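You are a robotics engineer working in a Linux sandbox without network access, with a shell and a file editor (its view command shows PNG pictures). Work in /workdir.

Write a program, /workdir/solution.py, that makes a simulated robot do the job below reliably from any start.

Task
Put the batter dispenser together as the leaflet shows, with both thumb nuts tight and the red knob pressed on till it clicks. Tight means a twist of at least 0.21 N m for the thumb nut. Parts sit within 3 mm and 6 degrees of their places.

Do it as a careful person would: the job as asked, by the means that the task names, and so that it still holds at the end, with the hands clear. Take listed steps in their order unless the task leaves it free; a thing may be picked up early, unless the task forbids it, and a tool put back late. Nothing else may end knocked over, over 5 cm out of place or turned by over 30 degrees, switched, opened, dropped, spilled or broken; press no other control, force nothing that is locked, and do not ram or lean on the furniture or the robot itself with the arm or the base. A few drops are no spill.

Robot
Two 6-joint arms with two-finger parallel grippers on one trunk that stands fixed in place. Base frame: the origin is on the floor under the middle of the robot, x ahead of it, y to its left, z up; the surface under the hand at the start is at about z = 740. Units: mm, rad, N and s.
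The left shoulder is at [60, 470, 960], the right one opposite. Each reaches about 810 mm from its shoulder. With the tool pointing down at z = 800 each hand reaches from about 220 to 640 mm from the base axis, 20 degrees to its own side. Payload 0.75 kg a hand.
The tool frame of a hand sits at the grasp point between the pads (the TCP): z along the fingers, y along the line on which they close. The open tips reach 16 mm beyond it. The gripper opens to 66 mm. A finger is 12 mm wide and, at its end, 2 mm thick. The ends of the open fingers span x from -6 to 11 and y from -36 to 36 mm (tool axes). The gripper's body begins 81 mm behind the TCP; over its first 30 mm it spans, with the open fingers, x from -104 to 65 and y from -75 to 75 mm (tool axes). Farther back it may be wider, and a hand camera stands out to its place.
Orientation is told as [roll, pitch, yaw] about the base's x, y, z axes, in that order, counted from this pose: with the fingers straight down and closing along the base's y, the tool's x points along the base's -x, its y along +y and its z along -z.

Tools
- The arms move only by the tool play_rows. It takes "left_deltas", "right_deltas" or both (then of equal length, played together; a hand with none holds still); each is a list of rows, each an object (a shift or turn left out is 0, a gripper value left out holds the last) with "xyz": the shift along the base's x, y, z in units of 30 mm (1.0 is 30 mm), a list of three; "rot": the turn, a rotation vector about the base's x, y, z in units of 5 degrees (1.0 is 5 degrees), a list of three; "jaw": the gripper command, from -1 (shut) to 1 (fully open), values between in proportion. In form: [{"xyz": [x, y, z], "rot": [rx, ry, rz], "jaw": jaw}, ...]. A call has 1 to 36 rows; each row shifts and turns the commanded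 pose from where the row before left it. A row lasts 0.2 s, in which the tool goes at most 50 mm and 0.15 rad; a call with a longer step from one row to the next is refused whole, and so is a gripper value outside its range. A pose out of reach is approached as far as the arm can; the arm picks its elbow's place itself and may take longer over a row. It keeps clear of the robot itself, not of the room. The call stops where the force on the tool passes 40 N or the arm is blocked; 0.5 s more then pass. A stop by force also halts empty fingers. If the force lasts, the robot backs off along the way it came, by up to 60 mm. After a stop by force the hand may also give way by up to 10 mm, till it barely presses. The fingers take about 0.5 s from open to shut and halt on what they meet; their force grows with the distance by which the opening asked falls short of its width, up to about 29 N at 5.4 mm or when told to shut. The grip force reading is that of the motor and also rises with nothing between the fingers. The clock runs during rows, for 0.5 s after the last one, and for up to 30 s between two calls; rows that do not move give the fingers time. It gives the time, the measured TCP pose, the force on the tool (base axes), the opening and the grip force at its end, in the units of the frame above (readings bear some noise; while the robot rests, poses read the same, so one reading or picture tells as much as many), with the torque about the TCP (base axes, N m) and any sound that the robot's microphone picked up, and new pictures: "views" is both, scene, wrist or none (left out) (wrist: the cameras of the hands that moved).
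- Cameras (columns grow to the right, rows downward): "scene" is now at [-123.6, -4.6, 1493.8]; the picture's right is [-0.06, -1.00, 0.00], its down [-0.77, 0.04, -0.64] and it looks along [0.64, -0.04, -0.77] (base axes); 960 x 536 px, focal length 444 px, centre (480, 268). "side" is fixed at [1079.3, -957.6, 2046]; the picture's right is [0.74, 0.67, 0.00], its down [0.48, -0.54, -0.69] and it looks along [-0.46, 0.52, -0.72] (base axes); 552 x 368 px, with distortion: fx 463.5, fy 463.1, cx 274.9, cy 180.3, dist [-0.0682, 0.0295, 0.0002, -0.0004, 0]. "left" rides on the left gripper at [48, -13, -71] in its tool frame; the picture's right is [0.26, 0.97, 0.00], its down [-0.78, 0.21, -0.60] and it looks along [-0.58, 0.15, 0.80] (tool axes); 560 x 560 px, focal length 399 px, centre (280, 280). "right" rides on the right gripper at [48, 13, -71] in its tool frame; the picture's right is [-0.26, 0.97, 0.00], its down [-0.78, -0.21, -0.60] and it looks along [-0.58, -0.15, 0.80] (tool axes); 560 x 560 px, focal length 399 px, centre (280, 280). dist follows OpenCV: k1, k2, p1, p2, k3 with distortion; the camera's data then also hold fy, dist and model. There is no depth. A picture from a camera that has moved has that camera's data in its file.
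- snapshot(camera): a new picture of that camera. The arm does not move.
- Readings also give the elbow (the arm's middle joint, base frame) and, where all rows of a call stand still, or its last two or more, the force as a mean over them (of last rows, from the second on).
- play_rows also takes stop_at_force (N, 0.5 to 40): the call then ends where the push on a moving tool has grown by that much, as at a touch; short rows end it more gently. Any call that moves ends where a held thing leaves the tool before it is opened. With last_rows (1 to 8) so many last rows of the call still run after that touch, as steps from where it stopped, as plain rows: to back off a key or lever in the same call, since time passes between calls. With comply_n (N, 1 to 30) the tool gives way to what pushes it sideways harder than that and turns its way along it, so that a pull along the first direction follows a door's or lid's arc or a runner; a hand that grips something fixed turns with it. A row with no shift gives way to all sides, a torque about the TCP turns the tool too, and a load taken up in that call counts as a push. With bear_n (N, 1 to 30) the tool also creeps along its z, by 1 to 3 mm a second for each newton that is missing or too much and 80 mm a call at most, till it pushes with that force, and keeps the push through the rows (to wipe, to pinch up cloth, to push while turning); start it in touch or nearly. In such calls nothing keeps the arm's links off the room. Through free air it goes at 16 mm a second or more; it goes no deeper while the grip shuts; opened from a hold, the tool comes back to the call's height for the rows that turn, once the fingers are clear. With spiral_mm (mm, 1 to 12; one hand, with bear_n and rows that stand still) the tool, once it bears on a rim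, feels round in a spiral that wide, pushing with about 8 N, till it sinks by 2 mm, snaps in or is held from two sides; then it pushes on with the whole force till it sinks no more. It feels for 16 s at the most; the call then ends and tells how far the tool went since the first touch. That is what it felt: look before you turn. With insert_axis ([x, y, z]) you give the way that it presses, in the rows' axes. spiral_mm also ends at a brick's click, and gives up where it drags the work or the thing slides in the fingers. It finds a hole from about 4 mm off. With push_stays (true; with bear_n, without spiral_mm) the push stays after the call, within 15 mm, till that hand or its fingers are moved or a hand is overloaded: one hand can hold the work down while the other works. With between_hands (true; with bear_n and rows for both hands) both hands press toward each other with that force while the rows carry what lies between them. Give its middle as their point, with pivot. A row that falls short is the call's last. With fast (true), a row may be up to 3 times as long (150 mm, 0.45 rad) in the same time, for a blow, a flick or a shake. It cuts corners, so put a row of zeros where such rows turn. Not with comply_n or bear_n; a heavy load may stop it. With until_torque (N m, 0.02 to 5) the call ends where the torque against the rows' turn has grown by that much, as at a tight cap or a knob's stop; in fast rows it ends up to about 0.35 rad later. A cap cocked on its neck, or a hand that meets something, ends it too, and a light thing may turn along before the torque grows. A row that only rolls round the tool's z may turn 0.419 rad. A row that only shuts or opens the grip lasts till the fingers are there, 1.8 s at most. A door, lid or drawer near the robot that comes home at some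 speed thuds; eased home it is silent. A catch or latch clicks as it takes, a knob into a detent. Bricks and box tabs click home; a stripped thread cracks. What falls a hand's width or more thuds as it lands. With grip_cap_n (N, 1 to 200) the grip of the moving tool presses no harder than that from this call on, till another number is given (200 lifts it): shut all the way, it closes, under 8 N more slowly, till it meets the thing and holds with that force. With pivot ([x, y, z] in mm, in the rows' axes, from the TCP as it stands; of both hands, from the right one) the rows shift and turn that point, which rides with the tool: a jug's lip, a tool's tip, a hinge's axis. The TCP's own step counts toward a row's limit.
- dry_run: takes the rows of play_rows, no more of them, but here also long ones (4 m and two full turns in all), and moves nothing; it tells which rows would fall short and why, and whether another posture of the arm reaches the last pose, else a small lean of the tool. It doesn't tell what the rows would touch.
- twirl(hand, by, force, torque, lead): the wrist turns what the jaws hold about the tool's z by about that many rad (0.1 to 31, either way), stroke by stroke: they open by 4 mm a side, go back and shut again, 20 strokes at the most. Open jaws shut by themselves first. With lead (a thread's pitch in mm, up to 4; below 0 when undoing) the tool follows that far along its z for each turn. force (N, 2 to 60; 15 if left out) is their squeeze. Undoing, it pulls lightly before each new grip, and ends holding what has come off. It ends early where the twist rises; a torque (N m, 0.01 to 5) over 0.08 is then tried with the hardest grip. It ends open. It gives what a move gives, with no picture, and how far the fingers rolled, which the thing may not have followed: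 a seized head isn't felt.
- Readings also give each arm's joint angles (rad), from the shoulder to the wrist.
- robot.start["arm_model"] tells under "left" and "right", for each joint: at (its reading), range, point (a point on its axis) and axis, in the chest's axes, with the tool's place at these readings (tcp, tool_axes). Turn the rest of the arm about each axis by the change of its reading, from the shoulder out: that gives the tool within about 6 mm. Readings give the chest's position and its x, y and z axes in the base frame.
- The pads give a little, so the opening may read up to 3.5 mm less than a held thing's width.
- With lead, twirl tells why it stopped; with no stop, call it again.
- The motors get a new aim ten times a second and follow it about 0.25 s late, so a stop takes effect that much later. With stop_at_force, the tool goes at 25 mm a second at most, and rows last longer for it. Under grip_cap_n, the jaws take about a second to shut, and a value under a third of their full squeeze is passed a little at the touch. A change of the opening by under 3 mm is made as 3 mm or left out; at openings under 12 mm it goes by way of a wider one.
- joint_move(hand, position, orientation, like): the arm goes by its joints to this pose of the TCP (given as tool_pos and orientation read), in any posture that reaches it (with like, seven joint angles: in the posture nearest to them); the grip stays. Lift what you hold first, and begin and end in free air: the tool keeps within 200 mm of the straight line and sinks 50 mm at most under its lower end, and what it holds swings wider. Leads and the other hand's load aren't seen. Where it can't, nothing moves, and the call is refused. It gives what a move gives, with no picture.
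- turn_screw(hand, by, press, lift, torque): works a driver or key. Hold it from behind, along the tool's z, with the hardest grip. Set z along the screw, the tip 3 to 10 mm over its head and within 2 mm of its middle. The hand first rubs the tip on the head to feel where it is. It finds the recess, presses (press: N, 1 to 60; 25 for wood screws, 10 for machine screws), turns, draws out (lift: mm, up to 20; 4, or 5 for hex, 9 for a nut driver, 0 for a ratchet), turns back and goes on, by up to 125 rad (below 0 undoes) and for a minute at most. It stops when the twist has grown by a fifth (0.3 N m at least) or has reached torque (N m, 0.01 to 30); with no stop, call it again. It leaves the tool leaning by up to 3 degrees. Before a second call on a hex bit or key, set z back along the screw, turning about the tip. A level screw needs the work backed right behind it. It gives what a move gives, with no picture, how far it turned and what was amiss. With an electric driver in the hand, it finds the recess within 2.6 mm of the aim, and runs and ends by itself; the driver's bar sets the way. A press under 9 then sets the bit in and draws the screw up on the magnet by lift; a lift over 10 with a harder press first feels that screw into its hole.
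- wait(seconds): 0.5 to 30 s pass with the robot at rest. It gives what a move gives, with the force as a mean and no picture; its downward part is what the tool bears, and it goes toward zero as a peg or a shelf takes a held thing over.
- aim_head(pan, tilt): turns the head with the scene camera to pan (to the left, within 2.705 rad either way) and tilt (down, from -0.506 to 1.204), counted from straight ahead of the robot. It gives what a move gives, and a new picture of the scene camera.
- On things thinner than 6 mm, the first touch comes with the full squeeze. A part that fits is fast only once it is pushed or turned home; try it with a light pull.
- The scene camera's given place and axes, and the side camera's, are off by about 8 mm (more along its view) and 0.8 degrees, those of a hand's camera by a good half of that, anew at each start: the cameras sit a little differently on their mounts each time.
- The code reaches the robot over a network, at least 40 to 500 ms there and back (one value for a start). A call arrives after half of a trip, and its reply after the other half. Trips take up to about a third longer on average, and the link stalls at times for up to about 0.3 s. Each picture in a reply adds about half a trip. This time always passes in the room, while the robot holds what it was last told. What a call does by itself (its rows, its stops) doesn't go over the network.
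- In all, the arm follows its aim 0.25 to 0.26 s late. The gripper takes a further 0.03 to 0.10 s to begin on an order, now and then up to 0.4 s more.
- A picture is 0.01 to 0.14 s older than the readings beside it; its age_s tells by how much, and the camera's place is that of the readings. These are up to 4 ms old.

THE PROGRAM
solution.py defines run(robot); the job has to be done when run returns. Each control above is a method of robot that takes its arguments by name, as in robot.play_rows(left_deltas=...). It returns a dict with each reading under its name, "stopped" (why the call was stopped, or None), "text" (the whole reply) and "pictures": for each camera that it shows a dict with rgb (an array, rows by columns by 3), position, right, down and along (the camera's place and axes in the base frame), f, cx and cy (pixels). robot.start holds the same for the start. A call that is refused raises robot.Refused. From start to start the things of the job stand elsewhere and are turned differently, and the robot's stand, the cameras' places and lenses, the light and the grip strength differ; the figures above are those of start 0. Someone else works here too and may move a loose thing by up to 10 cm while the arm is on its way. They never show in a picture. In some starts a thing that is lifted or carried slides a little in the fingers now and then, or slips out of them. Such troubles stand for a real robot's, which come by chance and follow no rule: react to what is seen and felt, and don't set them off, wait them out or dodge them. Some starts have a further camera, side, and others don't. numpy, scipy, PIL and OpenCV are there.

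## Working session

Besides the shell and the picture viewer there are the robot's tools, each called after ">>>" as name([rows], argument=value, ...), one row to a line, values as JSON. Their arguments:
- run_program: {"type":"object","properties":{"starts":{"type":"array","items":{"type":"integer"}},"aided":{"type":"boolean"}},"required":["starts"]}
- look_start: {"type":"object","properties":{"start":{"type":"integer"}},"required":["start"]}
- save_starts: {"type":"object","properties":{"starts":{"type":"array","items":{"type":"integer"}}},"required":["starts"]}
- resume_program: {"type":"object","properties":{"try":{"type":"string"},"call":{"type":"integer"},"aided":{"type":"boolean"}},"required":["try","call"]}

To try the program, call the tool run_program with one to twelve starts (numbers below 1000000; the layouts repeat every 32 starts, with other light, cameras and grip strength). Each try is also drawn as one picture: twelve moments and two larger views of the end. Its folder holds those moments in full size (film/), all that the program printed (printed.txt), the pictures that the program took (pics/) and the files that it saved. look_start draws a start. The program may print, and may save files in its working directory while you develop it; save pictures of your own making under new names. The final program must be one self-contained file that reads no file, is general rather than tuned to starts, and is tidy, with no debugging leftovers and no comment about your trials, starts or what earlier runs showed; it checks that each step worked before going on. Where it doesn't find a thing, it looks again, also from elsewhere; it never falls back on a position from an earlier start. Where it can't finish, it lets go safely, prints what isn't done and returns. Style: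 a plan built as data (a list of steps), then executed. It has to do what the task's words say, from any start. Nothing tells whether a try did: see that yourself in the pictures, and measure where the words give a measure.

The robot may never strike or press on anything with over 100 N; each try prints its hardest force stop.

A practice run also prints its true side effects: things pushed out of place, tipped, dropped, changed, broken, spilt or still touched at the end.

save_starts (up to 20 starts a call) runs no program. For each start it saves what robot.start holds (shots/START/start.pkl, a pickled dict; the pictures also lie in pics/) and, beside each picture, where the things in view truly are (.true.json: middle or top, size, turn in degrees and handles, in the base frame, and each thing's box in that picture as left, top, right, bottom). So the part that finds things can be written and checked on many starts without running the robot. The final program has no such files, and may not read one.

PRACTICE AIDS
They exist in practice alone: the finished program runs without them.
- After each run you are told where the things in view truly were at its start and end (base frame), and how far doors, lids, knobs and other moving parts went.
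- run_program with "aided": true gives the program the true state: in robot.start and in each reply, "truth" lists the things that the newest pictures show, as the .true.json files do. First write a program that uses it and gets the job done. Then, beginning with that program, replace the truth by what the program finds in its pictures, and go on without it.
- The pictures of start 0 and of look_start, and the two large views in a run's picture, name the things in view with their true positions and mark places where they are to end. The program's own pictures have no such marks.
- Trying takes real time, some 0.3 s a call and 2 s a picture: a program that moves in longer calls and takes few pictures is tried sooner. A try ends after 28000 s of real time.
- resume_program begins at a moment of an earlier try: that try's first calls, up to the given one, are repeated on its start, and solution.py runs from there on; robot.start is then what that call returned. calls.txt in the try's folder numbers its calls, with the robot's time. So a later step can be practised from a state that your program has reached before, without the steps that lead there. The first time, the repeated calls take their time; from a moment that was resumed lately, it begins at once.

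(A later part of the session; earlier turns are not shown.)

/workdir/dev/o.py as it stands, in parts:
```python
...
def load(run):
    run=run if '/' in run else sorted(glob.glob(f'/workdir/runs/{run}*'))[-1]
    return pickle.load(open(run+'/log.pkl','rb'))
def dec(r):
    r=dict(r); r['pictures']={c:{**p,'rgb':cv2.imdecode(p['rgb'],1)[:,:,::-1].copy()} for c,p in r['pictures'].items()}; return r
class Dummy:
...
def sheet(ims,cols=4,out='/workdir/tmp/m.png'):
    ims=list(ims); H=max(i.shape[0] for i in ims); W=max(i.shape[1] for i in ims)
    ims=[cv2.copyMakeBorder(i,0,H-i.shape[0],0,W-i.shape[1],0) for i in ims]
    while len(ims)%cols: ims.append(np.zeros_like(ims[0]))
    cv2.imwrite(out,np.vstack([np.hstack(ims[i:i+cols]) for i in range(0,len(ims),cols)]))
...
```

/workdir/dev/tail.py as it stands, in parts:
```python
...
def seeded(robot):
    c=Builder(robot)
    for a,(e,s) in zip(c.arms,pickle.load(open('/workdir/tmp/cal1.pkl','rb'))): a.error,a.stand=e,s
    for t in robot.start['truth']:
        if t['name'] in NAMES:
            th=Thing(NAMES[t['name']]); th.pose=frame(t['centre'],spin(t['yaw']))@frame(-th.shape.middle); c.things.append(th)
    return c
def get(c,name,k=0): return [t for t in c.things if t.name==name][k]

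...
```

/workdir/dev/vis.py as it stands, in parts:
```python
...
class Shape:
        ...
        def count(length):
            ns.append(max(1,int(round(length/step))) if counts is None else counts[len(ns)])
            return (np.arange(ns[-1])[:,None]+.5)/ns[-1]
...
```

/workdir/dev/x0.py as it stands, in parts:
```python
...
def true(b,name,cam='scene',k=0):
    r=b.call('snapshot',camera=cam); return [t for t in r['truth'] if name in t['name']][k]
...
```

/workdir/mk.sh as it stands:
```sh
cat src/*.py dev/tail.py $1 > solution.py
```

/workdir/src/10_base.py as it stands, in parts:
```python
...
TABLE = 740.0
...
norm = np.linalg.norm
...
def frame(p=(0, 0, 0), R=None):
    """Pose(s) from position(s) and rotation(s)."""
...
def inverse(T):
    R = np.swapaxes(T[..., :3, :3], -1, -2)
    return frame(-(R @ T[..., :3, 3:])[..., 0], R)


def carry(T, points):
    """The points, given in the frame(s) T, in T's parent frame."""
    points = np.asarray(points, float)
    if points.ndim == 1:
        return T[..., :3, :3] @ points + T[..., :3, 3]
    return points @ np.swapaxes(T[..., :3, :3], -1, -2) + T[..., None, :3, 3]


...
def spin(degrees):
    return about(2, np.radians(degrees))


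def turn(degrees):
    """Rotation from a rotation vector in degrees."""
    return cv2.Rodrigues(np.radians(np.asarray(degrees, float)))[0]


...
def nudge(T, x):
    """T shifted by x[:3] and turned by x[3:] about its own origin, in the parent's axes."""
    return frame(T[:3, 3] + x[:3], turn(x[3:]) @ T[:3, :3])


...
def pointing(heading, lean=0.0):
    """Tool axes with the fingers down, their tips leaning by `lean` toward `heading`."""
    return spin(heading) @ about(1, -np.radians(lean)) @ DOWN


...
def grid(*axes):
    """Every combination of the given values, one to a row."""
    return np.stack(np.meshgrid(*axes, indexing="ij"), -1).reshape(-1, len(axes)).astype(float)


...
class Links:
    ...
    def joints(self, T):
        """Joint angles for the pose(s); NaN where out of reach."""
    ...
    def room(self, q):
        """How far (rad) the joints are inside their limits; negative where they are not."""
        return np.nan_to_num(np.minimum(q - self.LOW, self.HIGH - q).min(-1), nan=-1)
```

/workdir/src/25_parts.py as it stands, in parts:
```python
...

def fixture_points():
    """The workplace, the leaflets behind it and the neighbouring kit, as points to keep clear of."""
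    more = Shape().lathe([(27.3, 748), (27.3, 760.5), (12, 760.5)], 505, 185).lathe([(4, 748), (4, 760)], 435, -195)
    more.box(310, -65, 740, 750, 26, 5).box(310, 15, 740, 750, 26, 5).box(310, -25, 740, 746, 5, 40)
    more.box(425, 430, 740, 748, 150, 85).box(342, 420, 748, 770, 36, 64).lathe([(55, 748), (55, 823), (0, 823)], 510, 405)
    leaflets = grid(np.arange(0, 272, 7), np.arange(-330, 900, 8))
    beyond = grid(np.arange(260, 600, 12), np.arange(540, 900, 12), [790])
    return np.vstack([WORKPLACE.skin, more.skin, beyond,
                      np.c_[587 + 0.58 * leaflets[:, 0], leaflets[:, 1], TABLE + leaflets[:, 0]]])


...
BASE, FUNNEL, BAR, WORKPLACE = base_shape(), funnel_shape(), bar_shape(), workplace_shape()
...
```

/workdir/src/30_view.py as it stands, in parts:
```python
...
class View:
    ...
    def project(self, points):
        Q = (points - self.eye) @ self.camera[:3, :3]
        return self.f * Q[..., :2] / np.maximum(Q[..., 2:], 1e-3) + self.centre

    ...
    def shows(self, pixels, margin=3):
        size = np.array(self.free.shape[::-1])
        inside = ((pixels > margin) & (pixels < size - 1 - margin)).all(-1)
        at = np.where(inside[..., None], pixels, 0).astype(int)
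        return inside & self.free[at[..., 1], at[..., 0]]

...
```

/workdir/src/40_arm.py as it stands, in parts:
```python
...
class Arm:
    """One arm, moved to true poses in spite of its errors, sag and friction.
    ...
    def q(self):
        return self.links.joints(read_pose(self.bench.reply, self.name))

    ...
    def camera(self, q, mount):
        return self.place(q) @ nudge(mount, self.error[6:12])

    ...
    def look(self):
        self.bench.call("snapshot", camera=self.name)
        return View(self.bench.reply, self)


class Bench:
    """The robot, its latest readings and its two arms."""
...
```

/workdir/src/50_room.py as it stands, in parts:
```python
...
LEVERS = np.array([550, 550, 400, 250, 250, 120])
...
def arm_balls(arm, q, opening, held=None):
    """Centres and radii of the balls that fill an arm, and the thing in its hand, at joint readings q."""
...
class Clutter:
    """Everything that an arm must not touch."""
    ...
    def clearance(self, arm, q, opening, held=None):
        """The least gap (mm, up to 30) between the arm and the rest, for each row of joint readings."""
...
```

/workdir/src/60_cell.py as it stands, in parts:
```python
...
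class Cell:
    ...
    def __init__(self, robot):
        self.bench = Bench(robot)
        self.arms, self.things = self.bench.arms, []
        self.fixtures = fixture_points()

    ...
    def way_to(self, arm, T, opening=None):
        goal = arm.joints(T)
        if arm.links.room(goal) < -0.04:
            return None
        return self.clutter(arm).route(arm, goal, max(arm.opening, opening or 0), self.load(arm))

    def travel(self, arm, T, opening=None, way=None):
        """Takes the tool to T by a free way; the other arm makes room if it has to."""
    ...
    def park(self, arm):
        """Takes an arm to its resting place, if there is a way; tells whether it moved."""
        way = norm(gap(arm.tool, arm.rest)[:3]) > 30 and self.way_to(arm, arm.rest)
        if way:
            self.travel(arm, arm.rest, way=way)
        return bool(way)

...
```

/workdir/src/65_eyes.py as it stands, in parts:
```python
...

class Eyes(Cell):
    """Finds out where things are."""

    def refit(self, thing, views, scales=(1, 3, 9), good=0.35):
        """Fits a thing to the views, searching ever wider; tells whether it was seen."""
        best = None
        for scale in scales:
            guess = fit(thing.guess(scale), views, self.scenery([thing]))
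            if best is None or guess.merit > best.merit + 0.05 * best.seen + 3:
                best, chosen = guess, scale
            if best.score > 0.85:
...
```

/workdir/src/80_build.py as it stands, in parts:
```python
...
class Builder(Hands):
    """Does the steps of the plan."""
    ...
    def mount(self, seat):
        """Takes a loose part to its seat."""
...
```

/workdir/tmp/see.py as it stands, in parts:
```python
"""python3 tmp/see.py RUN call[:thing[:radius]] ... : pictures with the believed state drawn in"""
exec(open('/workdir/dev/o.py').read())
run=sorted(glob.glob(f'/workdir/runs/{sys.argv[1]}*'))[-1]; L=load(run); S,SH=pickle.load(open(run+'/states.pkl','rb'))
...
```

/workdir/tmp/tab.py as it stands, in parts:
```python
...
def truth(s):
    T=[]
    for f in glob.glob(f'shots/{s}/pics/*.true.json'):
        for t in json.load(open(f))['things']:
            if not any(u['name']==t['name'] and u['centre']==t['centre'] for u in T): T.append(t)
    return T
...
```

```bash
cd /workdir; python3 - <<'E'
exec(open('dev/o.py').read())
import collections,re
for run in ('029','028','018'):
    L=load(run); C=collections.defaultdict(list)
    for i,r in enumerate(L):
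        for l in r.get('text','').split('\n'):
            k=re.sub(r'[-\d.]+','#',l)[:110]
            if not re.match(r'(left|right)_|time|chest|head',k): C[k].append(i)
    for k,v in C.items(): print(run,k,len(v),v[:5])
    print(set(k for r in L for k in r))
E
ls start0/pics; grep -il -e place -e goal shots/0/pics/* | head; python3 -c "
import json,glob
f=glob.glob('/workdir/shots/0/pics/*scene*true.json')[0]; d=json.load(open(f)); print(type(d)); print(json.dumps(d)[:1500])"
```

```text
029 right joints allow a turn about the tool's z of: [#, #] 298 [1, 20, 21, 29, 30]
029 left joints allow a turn about the tool's z of: [#, #] 242 [2, 4, 6, 8, 9]
029 taken 145 [3, 5, 7, 10, 16]
029 stopped in row # (left hand): the torque grew by the amount asked; the commanded pose is now the measured one 2 [478, 484]
029 stopped in row # (right hand): the torque grew by the amount asked; the commanded pose is now the measured one 2 [622, 628]
029 heard: snap 1 [677]
{"right joints allow a turn about the tool's z of", 'right_mean force', 'control', 'stopped', 'heard', 'kw', 'arm_model', 'stopped in row 9 (right hand)', 'left_force', 'right_orientation', 'left_joint angles', 'left_mean force', 'stopped in row 12 (left hand)', 'stopped in row 6 (left hand)', 'left_finger_force', 'right_joint angles', 'left_gripper_width', 'right_wrist_torque', 'left_tool_pos', 'time', 'right_gripper_width', 'right_force', 'left_orientation', 'left_elbow', 'stopped in row 3 (right hand)', 'chest axes', 'text', 'left_wrist_torque', "left joints allow a turn about the tool's z of", 'pictures', 'right_tool_pos', 'taken', 'right_elbow', 'truth', 'chest position', 'right_finger_force'}
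028 right joints allow a turn about the tool's z of: [#, #] 111 [1, 19, 32, 37, 41]
028 left joints allow a turn about the tool's z of: [#, #] 29 [2, 4, 6, 8, 9]
028 taken 59 [3, 5, 7, 10, 15]
028 stops so far: # 17 [175, 176, 177, 179, 180]
028 stopped in row # (right hand): the arm was blocked; the commanded pose is now the measured one 1 [175]
{"right joints allow a turn about the tool's z of", 'right_mean force', 'control', 'stopped', 'kw', 'arm_model', 'left_force', 'right_orientation', 'left_joint angles', 'left_mean force', 'left_finger_force', 'right_joint angles', 'left_gripper_width', 'right_wrist_torque', 'left_tool_pos', 'time', 'right_gripper_width', 'right_force', 'left_orientation', 'left_elbow', 'chest axes', 'text', 'left_wrist_torque', "left joints allow a turn about the tool's z of", 'stops so far', 'pictures', 'right_tool_pos', 'taken', 'stopped in row 6 (right hand)', 'right_elbow', 'truth', 'chest position', 'right_finger_force'}
018 taken 5 [0, 34, 65, 95, 126]
018 left joints allow a turn about the tool's z of: [#, #] 122 [1, 2, 3, 4, 5]
018 stopped in row # (left hand): the torque grew by the amount asked; the commanded pose is now the measured one 1 [124]
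{'right_mean force', 'stopped', 'cmd', 'kw', 'arm_model', 'left_force', 'right_orientation', 'left_joint angles', 'left_mean force', 'tag', 'left_finger_force', 'right_joint angles', 'left_gripper_width', 'right_wrist_torque', 'left_tool_pos', 'time', 'right_gripper_width', 'right_force', 'left_orientation', 'left_elbow', 'chest axes', 'text', 'left_wrist_torque', "left joints allow a turn about the tool's z of", 'pictures', 'right_tool_pos', 'taken', 'stopped in row 4 (left hand)', 'right_elbow', 'truth', 'chest position', 'right_finger_force'}
000_left.json
000_left.png
000_right.json
000_right.png
000_scene.json
000_scene.png
000_side.json
000_side.png
<class 'dict'>
{"time_s": 0.0, "things": [{"name": "dispenser base", "centre": [470.0, -31.0, 759.0], "size": [190.0, 110.0, 38.0], "yaw": 127.0, "tilt": 0, "foot_top_z": [740.0, 778.0], "box": [434, 242, 533, 320]}, {"name": "drip catcher", "centre": [387.0, 275.0, 759.0], "size": [52.0, 52.0, 26.0], "yaw": -148.0, "tilt": 15, "foot_top_z": [737.0, 780.0], "box": [319, 300, 349, 329]}, {"name": "square post", "centre": [530.0, -195.0, 829.0], "size": [12.0, 12.0, 163.0], "yaw": -90.0, "tilt": 0, "foot_top_z": [748.0, 911.0], "box": [553, 199, 567, 251]}, {"name": "square post", "centre": [530.0, -270.0, 829.0], "size": [12.0, 12.0, 163.0], "yaw": -90.0, "tilt": 0, "foot_top_z": [748.0, 911.0], "box": [587, 197, 604, 249]}, {"name": "batter funnel", "centre": [505.0, 185.0, 800.0], "size": [186.0, 107.0, 105.0], "yaw": -90.0, "tilt": 0, "foot_top_z": [748.0, 853.0], "box": [329, 219, 423, 272]}, {"name": "valve rod", "centre": [435.0, -270.0, 815.0], "size": [28.0, 28.0, 134.0], "yaw": -90.0, "tilt": 0, "foot_top_z": [748.0, 882.0], "box": [594, 242, 613, 286]}, {"name": "coil spring", "centre": [270.0, -338.0, 747.0],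 "size": [15.0, 15.0, 30.0], "yaw": 139.0, "tilt": 90, "foot_top_z": [737.0, 757.0], "box": [644, 347, 661, 360]}, {"name": "portion ring", "centre": [457.0, -326.0, 753.0], "size": [27.0, 27.0, 18.0], "yaw": -40.0, "tilt": 22, "foot_top_z": [738.0, 769.0], "box": [614, 268, 629, 283]}, {"name": "bridge bar", "centre": [335.0, -17.0, 751.0], "size": [186.0, 26.0, 8.0], "yaw": 
```

```bash
cd /workdir; cat > tmp/q1.py <<'E'
exec(open('dev/o.py').read())
L=load('028')
p=dec(L[181])['pictures']['left']['rgb'][::-1,::-1,::-1]
ims=[cv2.resize(np.ascontiguousarray(p[40:330,0:330]),None,fx=2.6,fy=2.6,interpolation=cv2.INTER_CUBIC)]
o=cv2.imread('runs/029_start1/o_knob.png'); ims.append(cv2.resize(o[:,-500:],(754,754)))
sheet(ims,2)
E
python3 tmp/q1.py
```

```text
(no output)
```

View /workdir/tmp/m.png

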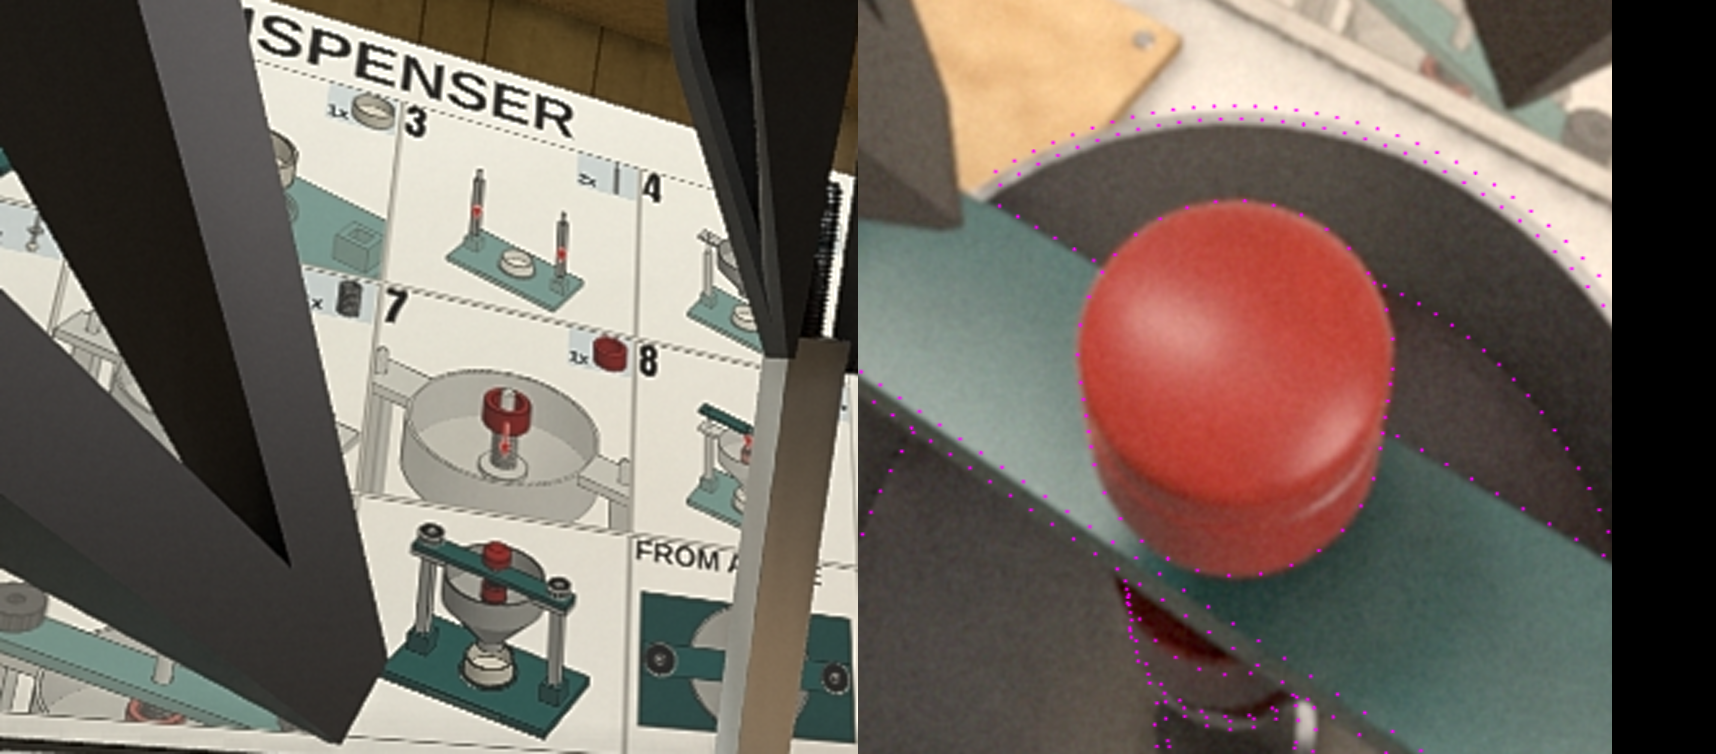

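```bash
cd /workdir; cat dev/e24.py dev/e23.py | cut -c1-260; cat tmp/d0.py | head -30 | cut -c1-220; cat tmp/tab.py | head -30 | cut -c1-200
```

```text
def experiment(robot):
    c=seeded(robot); L,R=c.arms; base=get(c,'base')
    c.use(L); vs=[]
    for T in(frame([330,60,900],pointing(-50,20)),frame([360,-20,900],pointing(-10,15)),frame([330,250,880],pointing(-90,10))):
        c.travel(L,T); vs.append(L.look())
    c.refit(base,vs[:2],[2,2,1,.3,.3,2]); cup=get(c,'cup'); c.refit(cup,vs[2:],[3,3,2,12,12,1]); cup.views=vs[2:]
    put(c,cup,base,(0,0,14),4,[(0,0,18)],'cup',within=1); merge(c,base,cup,(0,0,14))
    for k,x in((0,-78),(1,78)):
        p=get(c,'post'); put(c,p,base,(x,0,14),24,[(x,0,38)],f'post{k}'); merge(c,base,p,(x,0,14))
    checkpoint(c,'posts')
    f=get(c,'funnel'); put(c,f,base,(0,0,54),26,[(-78,0,177),(78,0,177)],'funnel',tries=4); merge(c,base,f,(0,0,54))
    checkpoint(c,'funnel')
    r=get(c,'rod'); seat=carry_to(c,r,base.pose@frame([0,0,60]),112); arm=r.arm
    c.travel(arm,raised(seat,112)@inverse(r.pose)); c.line_up(r,base,np.array([(0,0,185.)])); overlay(c,'roda',carry(base.pose,(0,0,185)),35)
    arm.slide(raised(seat,20)@inverse(r.pose),8); arm.settle(raised(seat,15)@inverse(r.pose),1)
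    checkpoint(c,'rod')
    for h in (8,4,0,-4,-8):
        arm.slide(raised(seat,h)@inverse(r.pose),2,pressing=True); note(h,gap(r.world,seat)); tell(c,'rod')
    c.let_go(r); tell(c,'rod'); robot.wait(seconds=3); tell(c,'rod')
    c.watch(arm,carry(base.pose,[(0,0,150)])); overlay(c,'rodb',carry(base.pose,(0,0,150)),70,[arm.look()])
    checkpoint(c,'rodin')
def experiment(robot):
    c=seeded(robot); L,R=c.arms
    for arm,jobs in((L,[('funnel',0,(0,0,80),170,4),('funnel',0,(78,0,105),125,2),('funnel',0,(-78,0,105),125,2),('funnel',0,(0,0,10),140,1),('cup',0,(0,0,20),125,3),('nut',1,(0,0,12),120,4),('bar',0,(0,0,8),130,2),('bar',0,(-78,0,8),120,2),('base',0,(-78,0,38
      (R,[('rod',0,(0,0,75),150,3),('rod',0,(0,0,125),120,2),('rod',0,(0,0,25),130,2),('post',0,(0,0,150),120,3),('spring',0,(0,0,20),120,3),('ring',0,(0,0,15),120,3),('knob',0,(0,0,15),115,4),('bar',0,(78,0,8),120,2),('base',0,(78,0,38),125,2)])):
        c.use(arm)
        for name,k,at,d,n in jobs:
            p=carry(get(c,name,k).pose,[at]); eyes=[]
            for i in range(n):
                try:
                    if c.watch(arm,p,eyes,d): eyes.append(arm.look().eye); note(name,k,arm.name,eyes[-1]-p[0])
                except Trouble as e: note(name,e)
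exec(open('/workdir/dev/o.py').read())
L=load('024'); b=Bench(Dummy(dec(L[0])))
for a,e in zip(b.arms,ERR[1]): a.error[:12]=e; a.stand=nudge(np.eye(4),np.array([-14.7,-6.47,2.74,-0.28,0.54,0.84]))
vs=views_of(L,b.arms); V={v.n:v for v in vs}
TR={}
for t in L[0]['truth']: TR.setdefault(t['name'].split()[-1],[]).append(frame(t['centre'],spin(t['yaw'])))
def at(n,sh,k=0): return TR[n][k]@frame(-sh.middle)
for a,(e,s) in zip(b.arms,pickle.load(open('/workdir/tmp/cal1.pkl','rb'))): a.error,a.stand=e,s
for v in vs: v.locate()
def dims(build,P,T,spread,views,sd=1.5,reaches=(6,5,4,3,3,2,2,2),others=()):
    names=list(P); p=np.array([P[k] for k in names],float); p0=p.copy()
    g=fit(Guess(build(**P),T,spread),views,others); n=len(p)
    S=np.r_[g.spread,[sd]*n,np.tile([.5,.5,.5,.1,.1,.1],len(views))]
    for reach in reaches:
        g.shape=build(**dict(zip(names,p))); alt=[build(**dict(zip(names,p+.2*e))) for e in np.eye(n)]
        rows,offs,strs=[],[],[]
        for k,v in enumerate(views):
            s=Sight(v,g,g.shape.length/1.2,others)
            if not len(s.points): continue
            u,nr=s.pixels(g.pose); X=carry(g.pose,s.points); sl=v.slope(X,nr); J=np.zeros((len(u),len(S)))
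            J[:,:6]=np.c_[sl,np.cross(np.radians(X-(g.pose@g.pivot)[:3,3]),sl)]
            J[:,6+n+6*k:12+n+6*k]=-np.c_[sl,np.cross(np.radians(X-v.eye),sl)]
            for j,sh in enumerate(alt):
                pts,_=sh.outline(carry(inverse(g.pose),v.eye),.25); d,i=cKDTree(pts).query(s.points)
                J[:,6+j]=np.where(d<.7,((carry(g.pose,pts[i])-X)*sl).sum(1)/.2,0)
            o,st=v.edges_across(u,nr,reach); rows.append(J); offs.append(o); strs.append(st)
        J,o,st,x=np.vstack(rows),np.vstack(offs),np.vstack(strs),0*S
        stray=np.r_[g.moved,p-p0,np.concatenate([v.shift for v in views])]
        for sc in np.geomspace(.5*reach,max(.2*reach,.6),6):
            sh=st*np.exp(-.5*((o-(J@x)[:,None])/sc)**2); tot=sh.sum(1)+1e-9
import json, glob, pickle, numpy as np
def truth(s):
    T=[]
    for f in glob.glob(f'shots/{s}/pics/*.true.json'):
        for t in json.load(open(f))['things']:
            if not any(u['name']==t['name'] and u['centre']==t['centre'] for u in T): T.append(t)
    return T
if __name__=='__main__':
  for s in range(32):
    d=pickle.load(open(f'shots/{s}/start.pkl','rb'))
    p=d['pictures']['scene']
    print(s,'cam',p['position'].round(0),'f',round(p['f']),p['rgb'].shape[:2],'dist' in p,d['head pan, tilt'],'side' in d['pictures'],'L',np.round(d['left_tool_pos']),'R',np.round(d['right_tool_pos'])
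```

```bash
cd /workdir; grep -l -i 'calibrat\|survey' dev/e*.py tmp/*.py; cat dev/e5.py | cut -c1-240 | head -30; python3 - <<'E'
import sys; sys.path.insert(0,'tmp')
from tab import *
N={'dispenser base':'base','batter funnel':'fun','bridge bar':'bar','drip catcher':'cup','square post':'post','valve rod':'rod','coil spring':'spr','portion ring':'ring','thumb nut':'nut','lift knob':'knob'}
for s in range(32):
    T=[t for t in truth(s) if t['name'] in N]; d=pickle.load(open(f'shots/{s}/start.pkl','rb'))
    rod=[t for t in T if t['name']=='valve rod'][0]['centre']; dx,dy=rod[0]-435,rod[1]+270
    out=[]
    for t in T:
        n=N[t['name']]; x,y=t['centre'][0]-dx,t['centre'][1]-dy
        if n in('post','rod') and t['tilt']==0: continue
        if n=='fun' and (x,y)==(505,185): continue
        out.append(f"{n}{x:.0f},{y:.0f}"+(f"/{t['yaw']:.0f}" if n in('base','bar','fun') else '')+(f"t{t['tilt']}" if t['tilt'] else ''))
    print(s,f'{dx:.0f},{dy:.0f}',len(T),' '.join(out))
print(np.array([[*pickle.load(open(f'shots/{s}/start.pkl','rb'))['left_tool_pos'],*pickle.load(open(f'shots/{s}/start.pkl','rb'))['right_tool_pos']] for s in range(32)]).round()[[0,1,2,3,4,5]])
E
```

```text
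tmp/c2.py
tmp/c3.py
tmp/c4.py
def run(robot):
    b=Bench(robot); a=b.arms['right']
    T=frame([420,-60,960],ori(50,20)); a.swing(T); a.settle(T,tries=2)
    def go(d,n=1,pause=0):
        aims=np.linspace(a.aim,a.aim+d,n+1); a.aim=aims[-1]
        b.call('play_rows',right_deltas=a.rows(aims)+[{}]*pause)
    for j,st in enumerate([1,3,2,1,1,1]):
        e=np.eye(6)[j]*st/1000
        for k in range(8): go(e)
        for k in range(16): go(-e)
        go(16*e); go(-16*e); go(16*e,8); go(-16*e,8); go(8*e,4)
    b.save()
0 0,0 12 base470,-31/127 cup387,275t15 spr270,-338t90 ring457,-326t22 bar335,-17/-90t37 nut271,40 nut400,150 knob263,-66
1 0,0 12 base423,-20/-88 cup309,282t12 spr456,-226 ring540,-151 bar311,-28/-92 nut255,-57 nut335,147 knob254,-176
2 50,0 12 base462,-32/-17 cup339,302 spr462,-336t90 ring253,-74 bar310,-25/-90 nut265,237t38 nut331,-172 knob256,-306
3 50,50 12 base454,-36/-88 cup338,201 spr486,-340 ring265,-73 bar310,-25/-90 nut255,38 nut253,-14 knob486,-223
4 50,100 12 base463,-50/9 cup271,156t19 spr376,-342 ring478,-325t23 bar326,-27/-89 nut325,296 nut407,158 knob443,-215
5 50,0 11 base426,-35/-87 cup402,313t10 spr392,-260 ring280,-327t21 bar312,-17/-90 nut256,-3 nut377,107
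6 -50,-50 12 base424,-22/-87 cup358,305 spr271,-341 ring354,-225 bar321,-15/-84 nut492,316 nut280,164 knob392,-329t18
7 -50,100 12 base440,-25/-90 cup331,294 spr536,-78 ring377,-216 bar328,-23/-95 nut380,157 nut537,32 knob265,-297t24
8 0,-50 12 base432,-24/-96 cup266,224t16 spr532,-13 ring254,-2 bar310,-25/-90 nut336,114 nut345,226 knob247,-264
9 50,0 12 base449,-45/-171 cup266,274t14 spr515,-324 ring353,-220 bar301,-22/-92 nut340,150 nut234,15 knob260,-150t18
10 50,-50 12 base445,-39/170 cup366,305 fun456,191/171 spr261,-228 ring613,-294 bar305,-23/-94 nut424,84 nut282,116 knob386,-206
11 0,50 12 base468,-25/-84 cup397,156 spr368,-181 ring450,-327t21 bar336,-18/-90t35 nut251,17 nut288,295 knob272,-123
12 50,0 12 base448,-37/-88 cup259,159t12 fun464,240/1 spr254,-114 ring376,111 bar315,-19/-89 nut273,299 nut547,-14 knob334,-202
13 50,0 12 base438,-24/-90 cup364,297 spr266,-291 ring478,-208 bar314,-19/-98 nut255,300 nut322,200 knob641,-281
14 50,100 12 base462,-13/-138 cup345,201 fun505,231/-99 spr474,-314 ring468,-142t27 bar282,-32/-90t30 nut281,196 nut372,128 knob252,-221
15 0,50 12 base461,-35/92 cup374,271t17 spr497,-208 ring294,-324t26 bar296,-18/-87 nut413,145 nut367,30 knob334,-271
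16 50,0 12 base472,-57/-26 cup357,85t13 spr339,-189 ring279,-231 bar276,-27/-91 nut269,285 nut260,140 knob395,-220
17 50,0 12 base506,-38/90 cup387,67 spr391,-77 ring250,-335 bar308,-21/-87 nut327,298 nut254,-28 knob367,-1
18 0,50 12 base403,-28/-88 cup263,285t10 spr532,49 ring642,-307 bar287,-30/-81t19 nut383,131 nut247,201 knob277,-217
19 0,-50 12 base432,-34/-87 cup403,274t15 spr544,60 ring266,-291t25 bar283,-29/-83t19 nut279,303 nut328,187 knob320,-221
20 50,-50 12 base446,-19/-90 cup376,307 spr410,-193 ring357,-152 bar326,-23/-74 nut409,184 nut294,303 knob614,-320
21 0,150 12 base453,-31/-85 cup265,244t15 spr544,-5 ring343,-200 bar310,-18/-92 nut249,-81 nut416,133 knob322,-328t19
22 0,50 12 base413,-34/-84 cup377,306 spr556,2 ring251,-233 bar292,-31/-88 nut396,157 nut333,154 knob421,-323t28
23 0,-100 12 base436,-34/-71 cup388,282t12 spr487,-187 ring572,-303 bar303,-17/-89 nut255,91 nut355,156 knob402,-198
24 100,-100 12 base440,-25/-89 cup379,146 fun512,261/180 spr339,-268 ring255,-103 bar321,-18/-97 nut251,209 nut308,-157 knob406,-192
25 0,50 12 base440,-25/-90 cup341,162 spr253,-217t90 ring537,-53 bar335,-32/-93t27 nut314,309 nut261,-70 knob361,-180
26 -50,0 11 base476,-27/-98 cup396,285t11 spr368,-250 ring382,112 bar352,-21/-81 nut353,215 nut436,-225
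27 0,0 12 base473,-10/-178 cup394,313t10 spr352,-327 ring277,-172 bar324,-25/-85 nut377,217 nut259,17 knob345,-208
28 0,-100 12 base415,-35/78 cup252,212t10 spr240,-218 ring522,-70 bar310,-25/-90 nut386,151 nut326,205 knob253,-80
29 0,-50 12 base440,-25/-90 cup369,122 fun480,218/90 spr485,-167 ring393,-325t23 bar343,-27/-86t27 nut362,230 nut390,300 knob545,24
30 0,-50 12 base458,-40/-139 cup403,160 spr324,92 ring263,-27 bar310,-25/-90 nut289,284t90 nut265,142t38 knob490,-243
31 0,0 11 base469,-27/-84 cup258,111t12 fun467,216/-161 spr377,-69 bar310,-25/-90 nut369,4 nut251,177 knob504,-323t28
[[ 346.   63. 1010.  402. -301. 1005.]
 [ 288.   17. 1045.  454. -371. 1047.]
 [ 348.   52.  990.  383. -246. 1028.]
 [ 336.  108. 1042.  404. -310. 1071.]
 [ 360.  212. 1035.  372. -188.  985.]
 [ 351.   24. 1003.  376. -248.  984.]]
```

```bash
cd /workdir; cat runs/006_start22/solution.py | tail -32 | cut -c1-220; cat tmp/c3.py | cut -c1-220; cat tmp/c4.py | cut -c1-220 | head -30
```

```text
        s.keep(s.r,tag)
        return True
def run(robot):
    a=B(robot); rng=np.random.default_rng(1)
    T={t['name']:np.array(t['centre']) for t in robot.start['truth']}
    rod=T['valve rod']; dx,dy=rod[0]-435,rod[1]+270
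    park={h:a.K[h].ik(np.array([330,np.sign(SH[h][1])*430,1050.]),ori(0)) for h in SH}
    for h in SH: a.jgo(h,park[h])
    for h in SH:
        K=a.K[h]; sg=np.sign(SH[h][1]); n=0
        while n<42:
            p=np.array([rng.uniform(230,480)+dx,rng.uniform(-130,300)*sg+dy-25,rng.uniform(950,1010) if n<26 else rng.uniform(830,900)])
            if n>=26 and (p[0]>375+dx or (p[1]-dy>90 and p[0]>330+dx) or (p[1]-dy<-130 and p[0]>300+dx)): continue
            d=p-SH[h]; yaw=np.degrees(np.arctan2(d[1],d[0]))+rng.uniform(-45,45)
            tilt=rng.choice([0,rng.uniform(-10,40)]); roll=rng.uniform(-70,70)*(tilt==0)
            R=ori(yaw,tilt,roll); q=K.ik(p,R)
            if not fine(q): continue
            c=p+R@[48,0,-71]; dirn=R@[-.35,0,.94]; hit=c+dirn*(745-c[2])/dirn[2]
            if not(300<hit[0]-dx<560 and -280<hit[1]-dy<230): continue
            if n>=26 and abs(yaw+roll)<60 and p[0]>330+dx and abs(p[1]-dy+25)>60: continue
            if n>=26:
                cur=K.fk(a.aim[h]); 
                if n==26:
                    qq=K.ik(np.array([p[0],p[1],970]),R)
                    if not fine(qq) or not a.jgo(h,qq): continue
            if a.jgo(h,q,views='wrist',tag='cal',pause=2): n+=1
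        p,R=K.fk(a.aim[h])[:2]
        a.jgo(h,K.ik(p+[-20,0,0]*1+np.array([0,0,100]) if 0 else p+np.array([0,0,100]),R)) if fine(K.ik(p+np.array([0,0,100]),R)) else None
        a.jgo(h,park[h])
        for jaw in(.5,0,-.5,-1,1):
            a.jgo(h,park[h]+1e-4*jaw,views='wrist',tag='jaw',jaw=jaw,pause=5,check=False)
    a.save()
__name__='x'; exec(open('tmp/c2.py').read())
ft=feature_tracks; cache={}
def feature_tracks(views):
    if key not in cache: cache[key]=ft(views)
    return cache[key]
def lever(links,q):
    T,E,W,F=links.chain(q); A=about(2,q[0]); G=F@about(2,q[3]); R=T[:3,:3]
    ax=np.array([[0,0,1],A[:,1],A[:,1],F[:,2],G[:,1],R[:,2]]); pt=np.array([links.shoulder,links.shoulder,E,W,W,W])
    tq=lambda p:-np.cross(ax,p-pt)[:,2]
    m=[(.8,(links.shoulder+E)/2,2),(.6,(E+W)/2,3),(.9,W+80*R[:,2],6)]
    return sum(w*tq(p)*(np.arange(6)<n) for w,p,n in m)/100
class Arm2(Arm):
    def __init__(s,start,h): s.name=h; s.links=Links(start,h); s.error=np.zeros(len(Arm.ERROR_SPREAD))
    def place(s,q):
        e=s.error; g=lever(s.links,q); d=e[:6]+e[15:21]*g+e[21:27]*np.tanh(g/.05)+e[27:33]*s.way.get(q.tobytes(),0)
        return frame(e[6:9])@s.links.pose(q+np.radians(d))
    def camera(s,q,mount): return s.place(q)@nudge(mount,s.error[9:15])
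for run in('006_start1','006_start22'):
    L=pickle.load(open(f'runs/{run}/log.pkl','rb')); key=run
    for name,sh,fl,bl,wy in(('plain',0,0,0,0),('shift',1,0,0,0),('flex',0,1,0,0),('way',0,0,0,1),('all',0,1,1,1)):
        Arm.ERROR_SPREAD=np.r_[.5,.5,.5,2,2,2.5,[3*sh]*3,2.7,2.7,2.7,.3,.3,.3,[.5*fl]*6,[.2*bl]*6,[.2*wy]*6]+1e-4
        arms=[Arm2(L[0],h) for h in HANDS]; views=[]
        for a in arms:
            a.way={}
            for r in [r for r in L if r['tag']=='cal' and a.name in r['pictures']][::2]:
                v=View(dec(r),a); views.append(v); i=[k for k,u in enumerate(L) if u is r][0]
                a.way[v.q.tobytes()]=np.sign(r['aim'][a.name]-L[i-1]['aim'][a.name])
        t=time.time(); P,n=calibrate(views,arms)
        z=P[(abs(P[:,2]-748)<3)&(P[:,0]<600),2]
        print(run,name,len(P),n,round(time.time()-t,1),'med',round(calibrate.debug[1],3),'board z',np.median(z).round(2))
        for a in arms: print('   ',*[e for e in np.split(a.error,[6,9,15,21,27]) if abs(e).max()>.003])
exec(open('dev/o.py').read())
import copy
ss=shared_spots; cache={}
def shared_spots(a,b):
    k=(run,a.n,b.n)
    if k not in cache: cache[k]=ss(a,b)
    return cache[k]
def place(s,q):
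    e=s.error; l=copy.copy(s.links); l.upper+=e[18]; l.fore+=e[19]; l.hand+=0
    return s.stand@frame(l.shoulder)@nudge(np.eye(4),e[12:18])@frame(-l.shoulder)@l.pose(q+np.radians(e[:6]))
Arm.place=place; Arm.camera=lambda s,q,m:s.place(q)@nudge(m,s.error[6:12])
E0=Arm.ERROR_SPREAD
for run,dy in(('006_start1',0),('006_start22',50)):
    L=load(run); b=Bench(Dummy(L[0]))
    for a in b.arms: a.error=np.zeros(20)
    V=views_of(L,b.arms,lambda i,r:r['tag']=='cal' and i%2==0)
    for name,ex in(('plain',[0]*8),('base',[3,3,3,.5,.5,0,0,0]),('links',[0]*6+[2,2])):
        Arm.ERROR_SPREAD=np.r_[E0,ex]+1e-4
        for a in b.arms: a.error=np.zeros(20)
        calibrate(V,b.arms); print(run,name,calibrate.debug)
        for a in b.arms: print('   ',a.error)
        T,sd,q=fit(WORKPLACE,frame([0,dy,0]),[6,6,2,.3,.3,1],V[::2]); print('  gauge',gap(T@frame([425,0,740]),frame([425,dy,740])),q)
```

```bash
cd /workdir; cat > tmp/sv.py <<'E'
exec(open('dev/o.py').read())
L=load('029'); b=Bench(Dummy(dec(L[0]))); a,R=b.arms; v=a.first_view
leaf=grid(np.arange(0,272,7),np.arange(-600,900,8))
pts=np.vstack([grid(np.arange(200,760,12),np.arange(-480,700,12),[915]),np.c_[530+.58*leaf[:,0],leaf[:,1],740+leaf[:,0]]])
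cl=Clutter(pts,arm_balls(R,R.joints(R.rest),66))
C=grid(np.arange(240,541,60),np.arange(-120,421,60),[965,1000],np.arange(-120,61,30),[-15,0,20,40],[-60,-30,0,30,60])
T=frame(C[:,:3],pointing(C[:,3],C[:,4])@spin(C[:,5])); ok=(a.links.room(a.joints(T))>.1)&((C[:,4]!=0)|(C[:,5]==0)); C,T=C[ok],T[ok]
ok=cl.clearance(a,a.joints(T),66)>26; C,T=C[ok],T[ok]; q=a.joints(T); print(len(C))
cells=grid(np.arange(200,720,20),np.arange(-440,441,20),[750]); w=np.zeros(len(cells))
for dx,dy in [(0,0),(0,0),(0,0),(50,0),(50,0),(50,0),(0,50),(0,50),(50,50),(50,100),(-50,-50),(-50,100),(0,-50),(50,-50),(0,150),(0,-100),(100,-100)]:
    w+=(abs(cells[:,0]-dx-420)<200)&(abs(cells[:,1]-dy+15)<335)
w=np.sqrt(w/w.max())
loc=carry(inverse(T),cells); see=v.shows(v.project(carry(v.tools[a],loc)),15); eye=carry(T,v.mount[:3,3]); d=norm(cells-eye[:,None],axis=2)
see=see*np.clip(330/d,0,1)**2*(d<480); mirror=np.array([np.argmin(norm(cells-c*[1,-1,1],axis=1)) for c in cells]); see=see+see[:,mirror]
def cams(e,g):
    a.error=e; a.stand=nudge(np.eye(4),g); return a.camera(q,v.mount)
c0=cams(np.zeros(18),np.zeros(6)); J=[]
for k in range(24):
    x=np.zeros(24); x[k]=.01; c=cams(x[:18],x[18:]); J.append(np.c_[(c[:,:3,3]-c0[:,:3,3])/.7,Rotation.from_matrix(c[:,:3,:3]@c0[:,:3,:3].swapaxes(1,2)).as_rotvec()*57.3/.12]/.01)
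J=np.stack(J,-1); I=J.swapaxes(1,2)@J; H0=np.diag(np.r_[Arm.ERROR_SPREAD,30,30,30,3,3,3]**-2.)
good=(see*w).sum(1); keep=good>np.percentile(good,55)
def value(H,cov): return np.linalg.slogdet(H)[1]+14*((1-np.exp(-cov/1.6))*w).sum(-1)/w.sum()*2
S=[]
for it in range(11*4):
    if len(S)==11: S.pop(0)
    val=value(H0+I[S].sum(0)+I,see[S].sum(0)+see); val[~keep]=-1e9; S.append(val.argmax())
cov=see[S].sum(0); print('cover',np.percentile(cov[w>.6],[0,5,25,50]),np.sqrt(np.diag(np.linalg.inv(H0+I[S].sum(0))))[:12])
a.error=np.zeros(18); a.stand=np.eye(4)
import itertools
order=min((S[i:]+S[:i] for i in range(11)),key=len); cur=a.joints(a.rest); best=None
D=norm((q[S][:,None]-q[S])*LEVERS,axis=2); r=norm((q[S]-cur)*LEVERS,axis=1); p=list(range(11)); cost=lambda p:r[p[0]]+r[p[-1]]+sum(D[i,j] for i,j in zip(p,p[1:]))
for _ in range(20):
    for i in range(11):
        for j in range(i+2,12):
            n=p[:i]+p[i:j][::-1]+p[j:]
            if cost(n)<cost(p): p=n
for i in p: print(tuple(int(x) for x in C[S[i]]),q[S[i]])
print((cov.reshape(26,-1)[::2,::2]*1).round().astype(int))
E
python3 tmp/sv.py
```

```text
7317
cover [0.81 1.78 3.67 4.53] [0.39 0.1  0.09 0.05 0.08 0.3  0.23 0.34 0.53 0.04 0.04 0.3 ]
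(240, 360, 965, 60, -15, 60) [-0.31 -0.42  2.33 -0.27  1.3  -0.23]
(240, 120, 965, 0, 40, 0) [-1.42  0.09  1.95  0.78  1.13 -1.78]
(240, 0, 965, 30, 40, 0) [-1.44  0.71  0.97  0.65  1.74 -1.95]
(240, 0, 965, -120, -15, 0) [-1.28  0.69  0.86  0.19  1.77  0.83]
(300, 0, 965, -120, -15, 0) [-1.18  0.82  0.63  0.22  1.85  0.96]
(540, 240, 965, -90, -15, 0) [-0.53  0.81  0.65  0.23  1.81  1.08]
(480, 120, 965, 60, -15, 0) [-0.6   0.71  0.83 -0.26  1.58 -1.65]
(540, 240, 1000, 60, -15, 0) [-0.35  0.72  0.7  -0.26  1.76 -1.44]
(540, 360, 965, -120, 40, 0) [ 0.    0.73  0.92 -0.61  1.83  2.04]
(540, 420, 965, -120, -15, 30) [-0.21  0.39  1.37  0.26  1.31  2.35]
(300, 360, 965, -60, 40, 0) [ 0.01 -0.51  2.54 -0.8   0.9   1.5 ]
[[1 1 1 2 2 2 1 2 3 4 4 2 4 4 3 2 1 2 2 2 1 1 1]
 [1 2 2 3 3 3 3 3 3 5 5 4 5 5 3 3 3 3 3 3 2 2 1]
 [1 2 2 3 4 5 5 5 4 5 5 4 5 5 4 5 5 5 4 3 2 2 1]
 [1 2 2 4 4 6 5 5 5 5 5 4 5 5 5 5 5 6 4 4 2 2 1]
 [2 2 2 3 4 5 6 5 4 5 4 4 4 5 4 5 6 5 4 3 2 2 2]
 [2 2 2 4 5 7 6 5 5 5 6 4 6 5 5 5 6 7 5 4 2 2 2]
 [2 2 3 5 6 7 6 5 5 7 8 8 8 7 5 5 6 7 6 5 3 2 2]
 [3 3 4 5 6 7 7 6 5 6 7 6 7 6 5 6 7 7 6 5 4 3 3]
 [3 3 3 5 5 5 6 5 4 5 5 4 5 5 4 5 6 5 5 5 3 3 3]
 [3 3 3 4 4 4 5 5 3 4 4 2 4 4 3 5 5 4 4 4 3 3 3]
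 [2 2 2 4 4 3 4 4 2 3 3 3 3 3 2 4 4 3 4 4 2 2 2]
 [2 2 3 3 4 2 3 2 2 2 2 1 2 2 2 2 3 2 4 3 3 2 2]
 [1 2 3 2 2 2 1 1 2 1 1 1 1 1 2 1 1 2 2 2 3 2 1]]
```

```bash
cd /workdir; python3 - <<'E'
def sub(f,a,b,n=1):
    s=open(f).read(); assert s.count(a)>=1,(f,a); open(f,'w').write(s.replace(a,b) if n==0 else s.replace(a,b,n))
sub('src/25_parts.py','''def fixture_points():
    """The workplace, the leaflets behind it and the neighbouring kit, as points to keep clear of."""
''','''def leaflet_points(front, right):
    """The leaflets' slanting plane, whose foot is at x = `front`, from y = `right` on to the left."""
    height, y = grid(np.arange(0, 272, 7), np.arange(right, 900, 8)).T
    return np.c_[front + 0.58 * height, y, TABLE + height]


def unseen_points():
    """What the arms keep clear of until they have seen where things stand."""
    return np.vstack([grid(np.arange(200, 760, 12), np.arange(-500, 700, 12), [TABLE + 175]), leaflet_points(530, -600)])


def fixture_points(leaflet_edge):
    """The workplace, the leaflets behind it and the neighbouring kit, as points to keep clear of."""
''')
sub('src/25_parts.py','''    leaflets = grid(np.arange(0, 272, 7), np.arange(-330, 900, 8))
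''','')
sub('src/25_parts.py','''    return np.vstack([WORKPLACE.skin, more.skin, beyond,
                      np.c_[587 + 0.58 * leaflets[:, 0], leaflets[:, 1], TABLE + leaflets[:, 0]]])
''','''    return np.vstack([WORKPLACE.skin, more.skin, beyond, leaflet_points(587, leaflet_edge)])
''')
sub('src/60_cell.py','self.fixtures = fixture_points()','self.fixtures = unseen_points()')
sub('dev/tail.py','''    c=Builder(robot)
''','''    c=Builder(robot); c.fixtures=fixture_points(-330)
''')
sub('src/65_eyes.py','''class Eyes(Cell):
    """Finds out where things are."""
''','''# Poses of the left tool (x, y, z, heading, lean, roll), mirrored for the right, that between
# them show the whole table and work every joint through its range.
SURVEY = [(300, 300, 965, -10, 0, 0), (240, 360, 965, 60, -15, 60), (240, 120, 965, 0, 40, 0), (240, 0, 965, 30, 40, 0),
          (300, 60, 965, -20, 10, 0), (240, 0, 965, -120, -15, 0), (300, 0, 965, -120, -15, 0), (400, 140, 965, -50, 15, 0),
          (540, 240, 965, -90, -15, 0), (480, 120, 965, 60, -15, 0), (540, 240, 1000, 60, -15, 0),
          (540, 360, 965, -120, 40, 0), (540, 420, 965, -120, -15, 30), (300, 360, 965, -60, 40, 0)]


class Eyes(Cell):
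    """Finds out where things are."""

    def tour(self):
        """Views of the whole table from well above it, with each hand in turn."""
        views = []
        for arm in self.arms:
            self.park(arm.other)
            side = np.sign(arm.links.shoulder[1])
            for x, y, z, heading, lean, roll in SURVEY:
                T = frame([x, side * y, z], pointing(side * heading, lean) @ spin(side * roll))
                way = self.way_to(arm, T, 66)
                if way:
                    self.travel(arm, T, 66, way)
                    views.append(arm.look())
        return views
''')
E
cat > dev/e28.py <<'E'
def experiment(robot):
    c=Builder(robot); v=c.tour(); print(len(v))
E
sh mk.sh dev/e28.py
```

```text
(no output)
```

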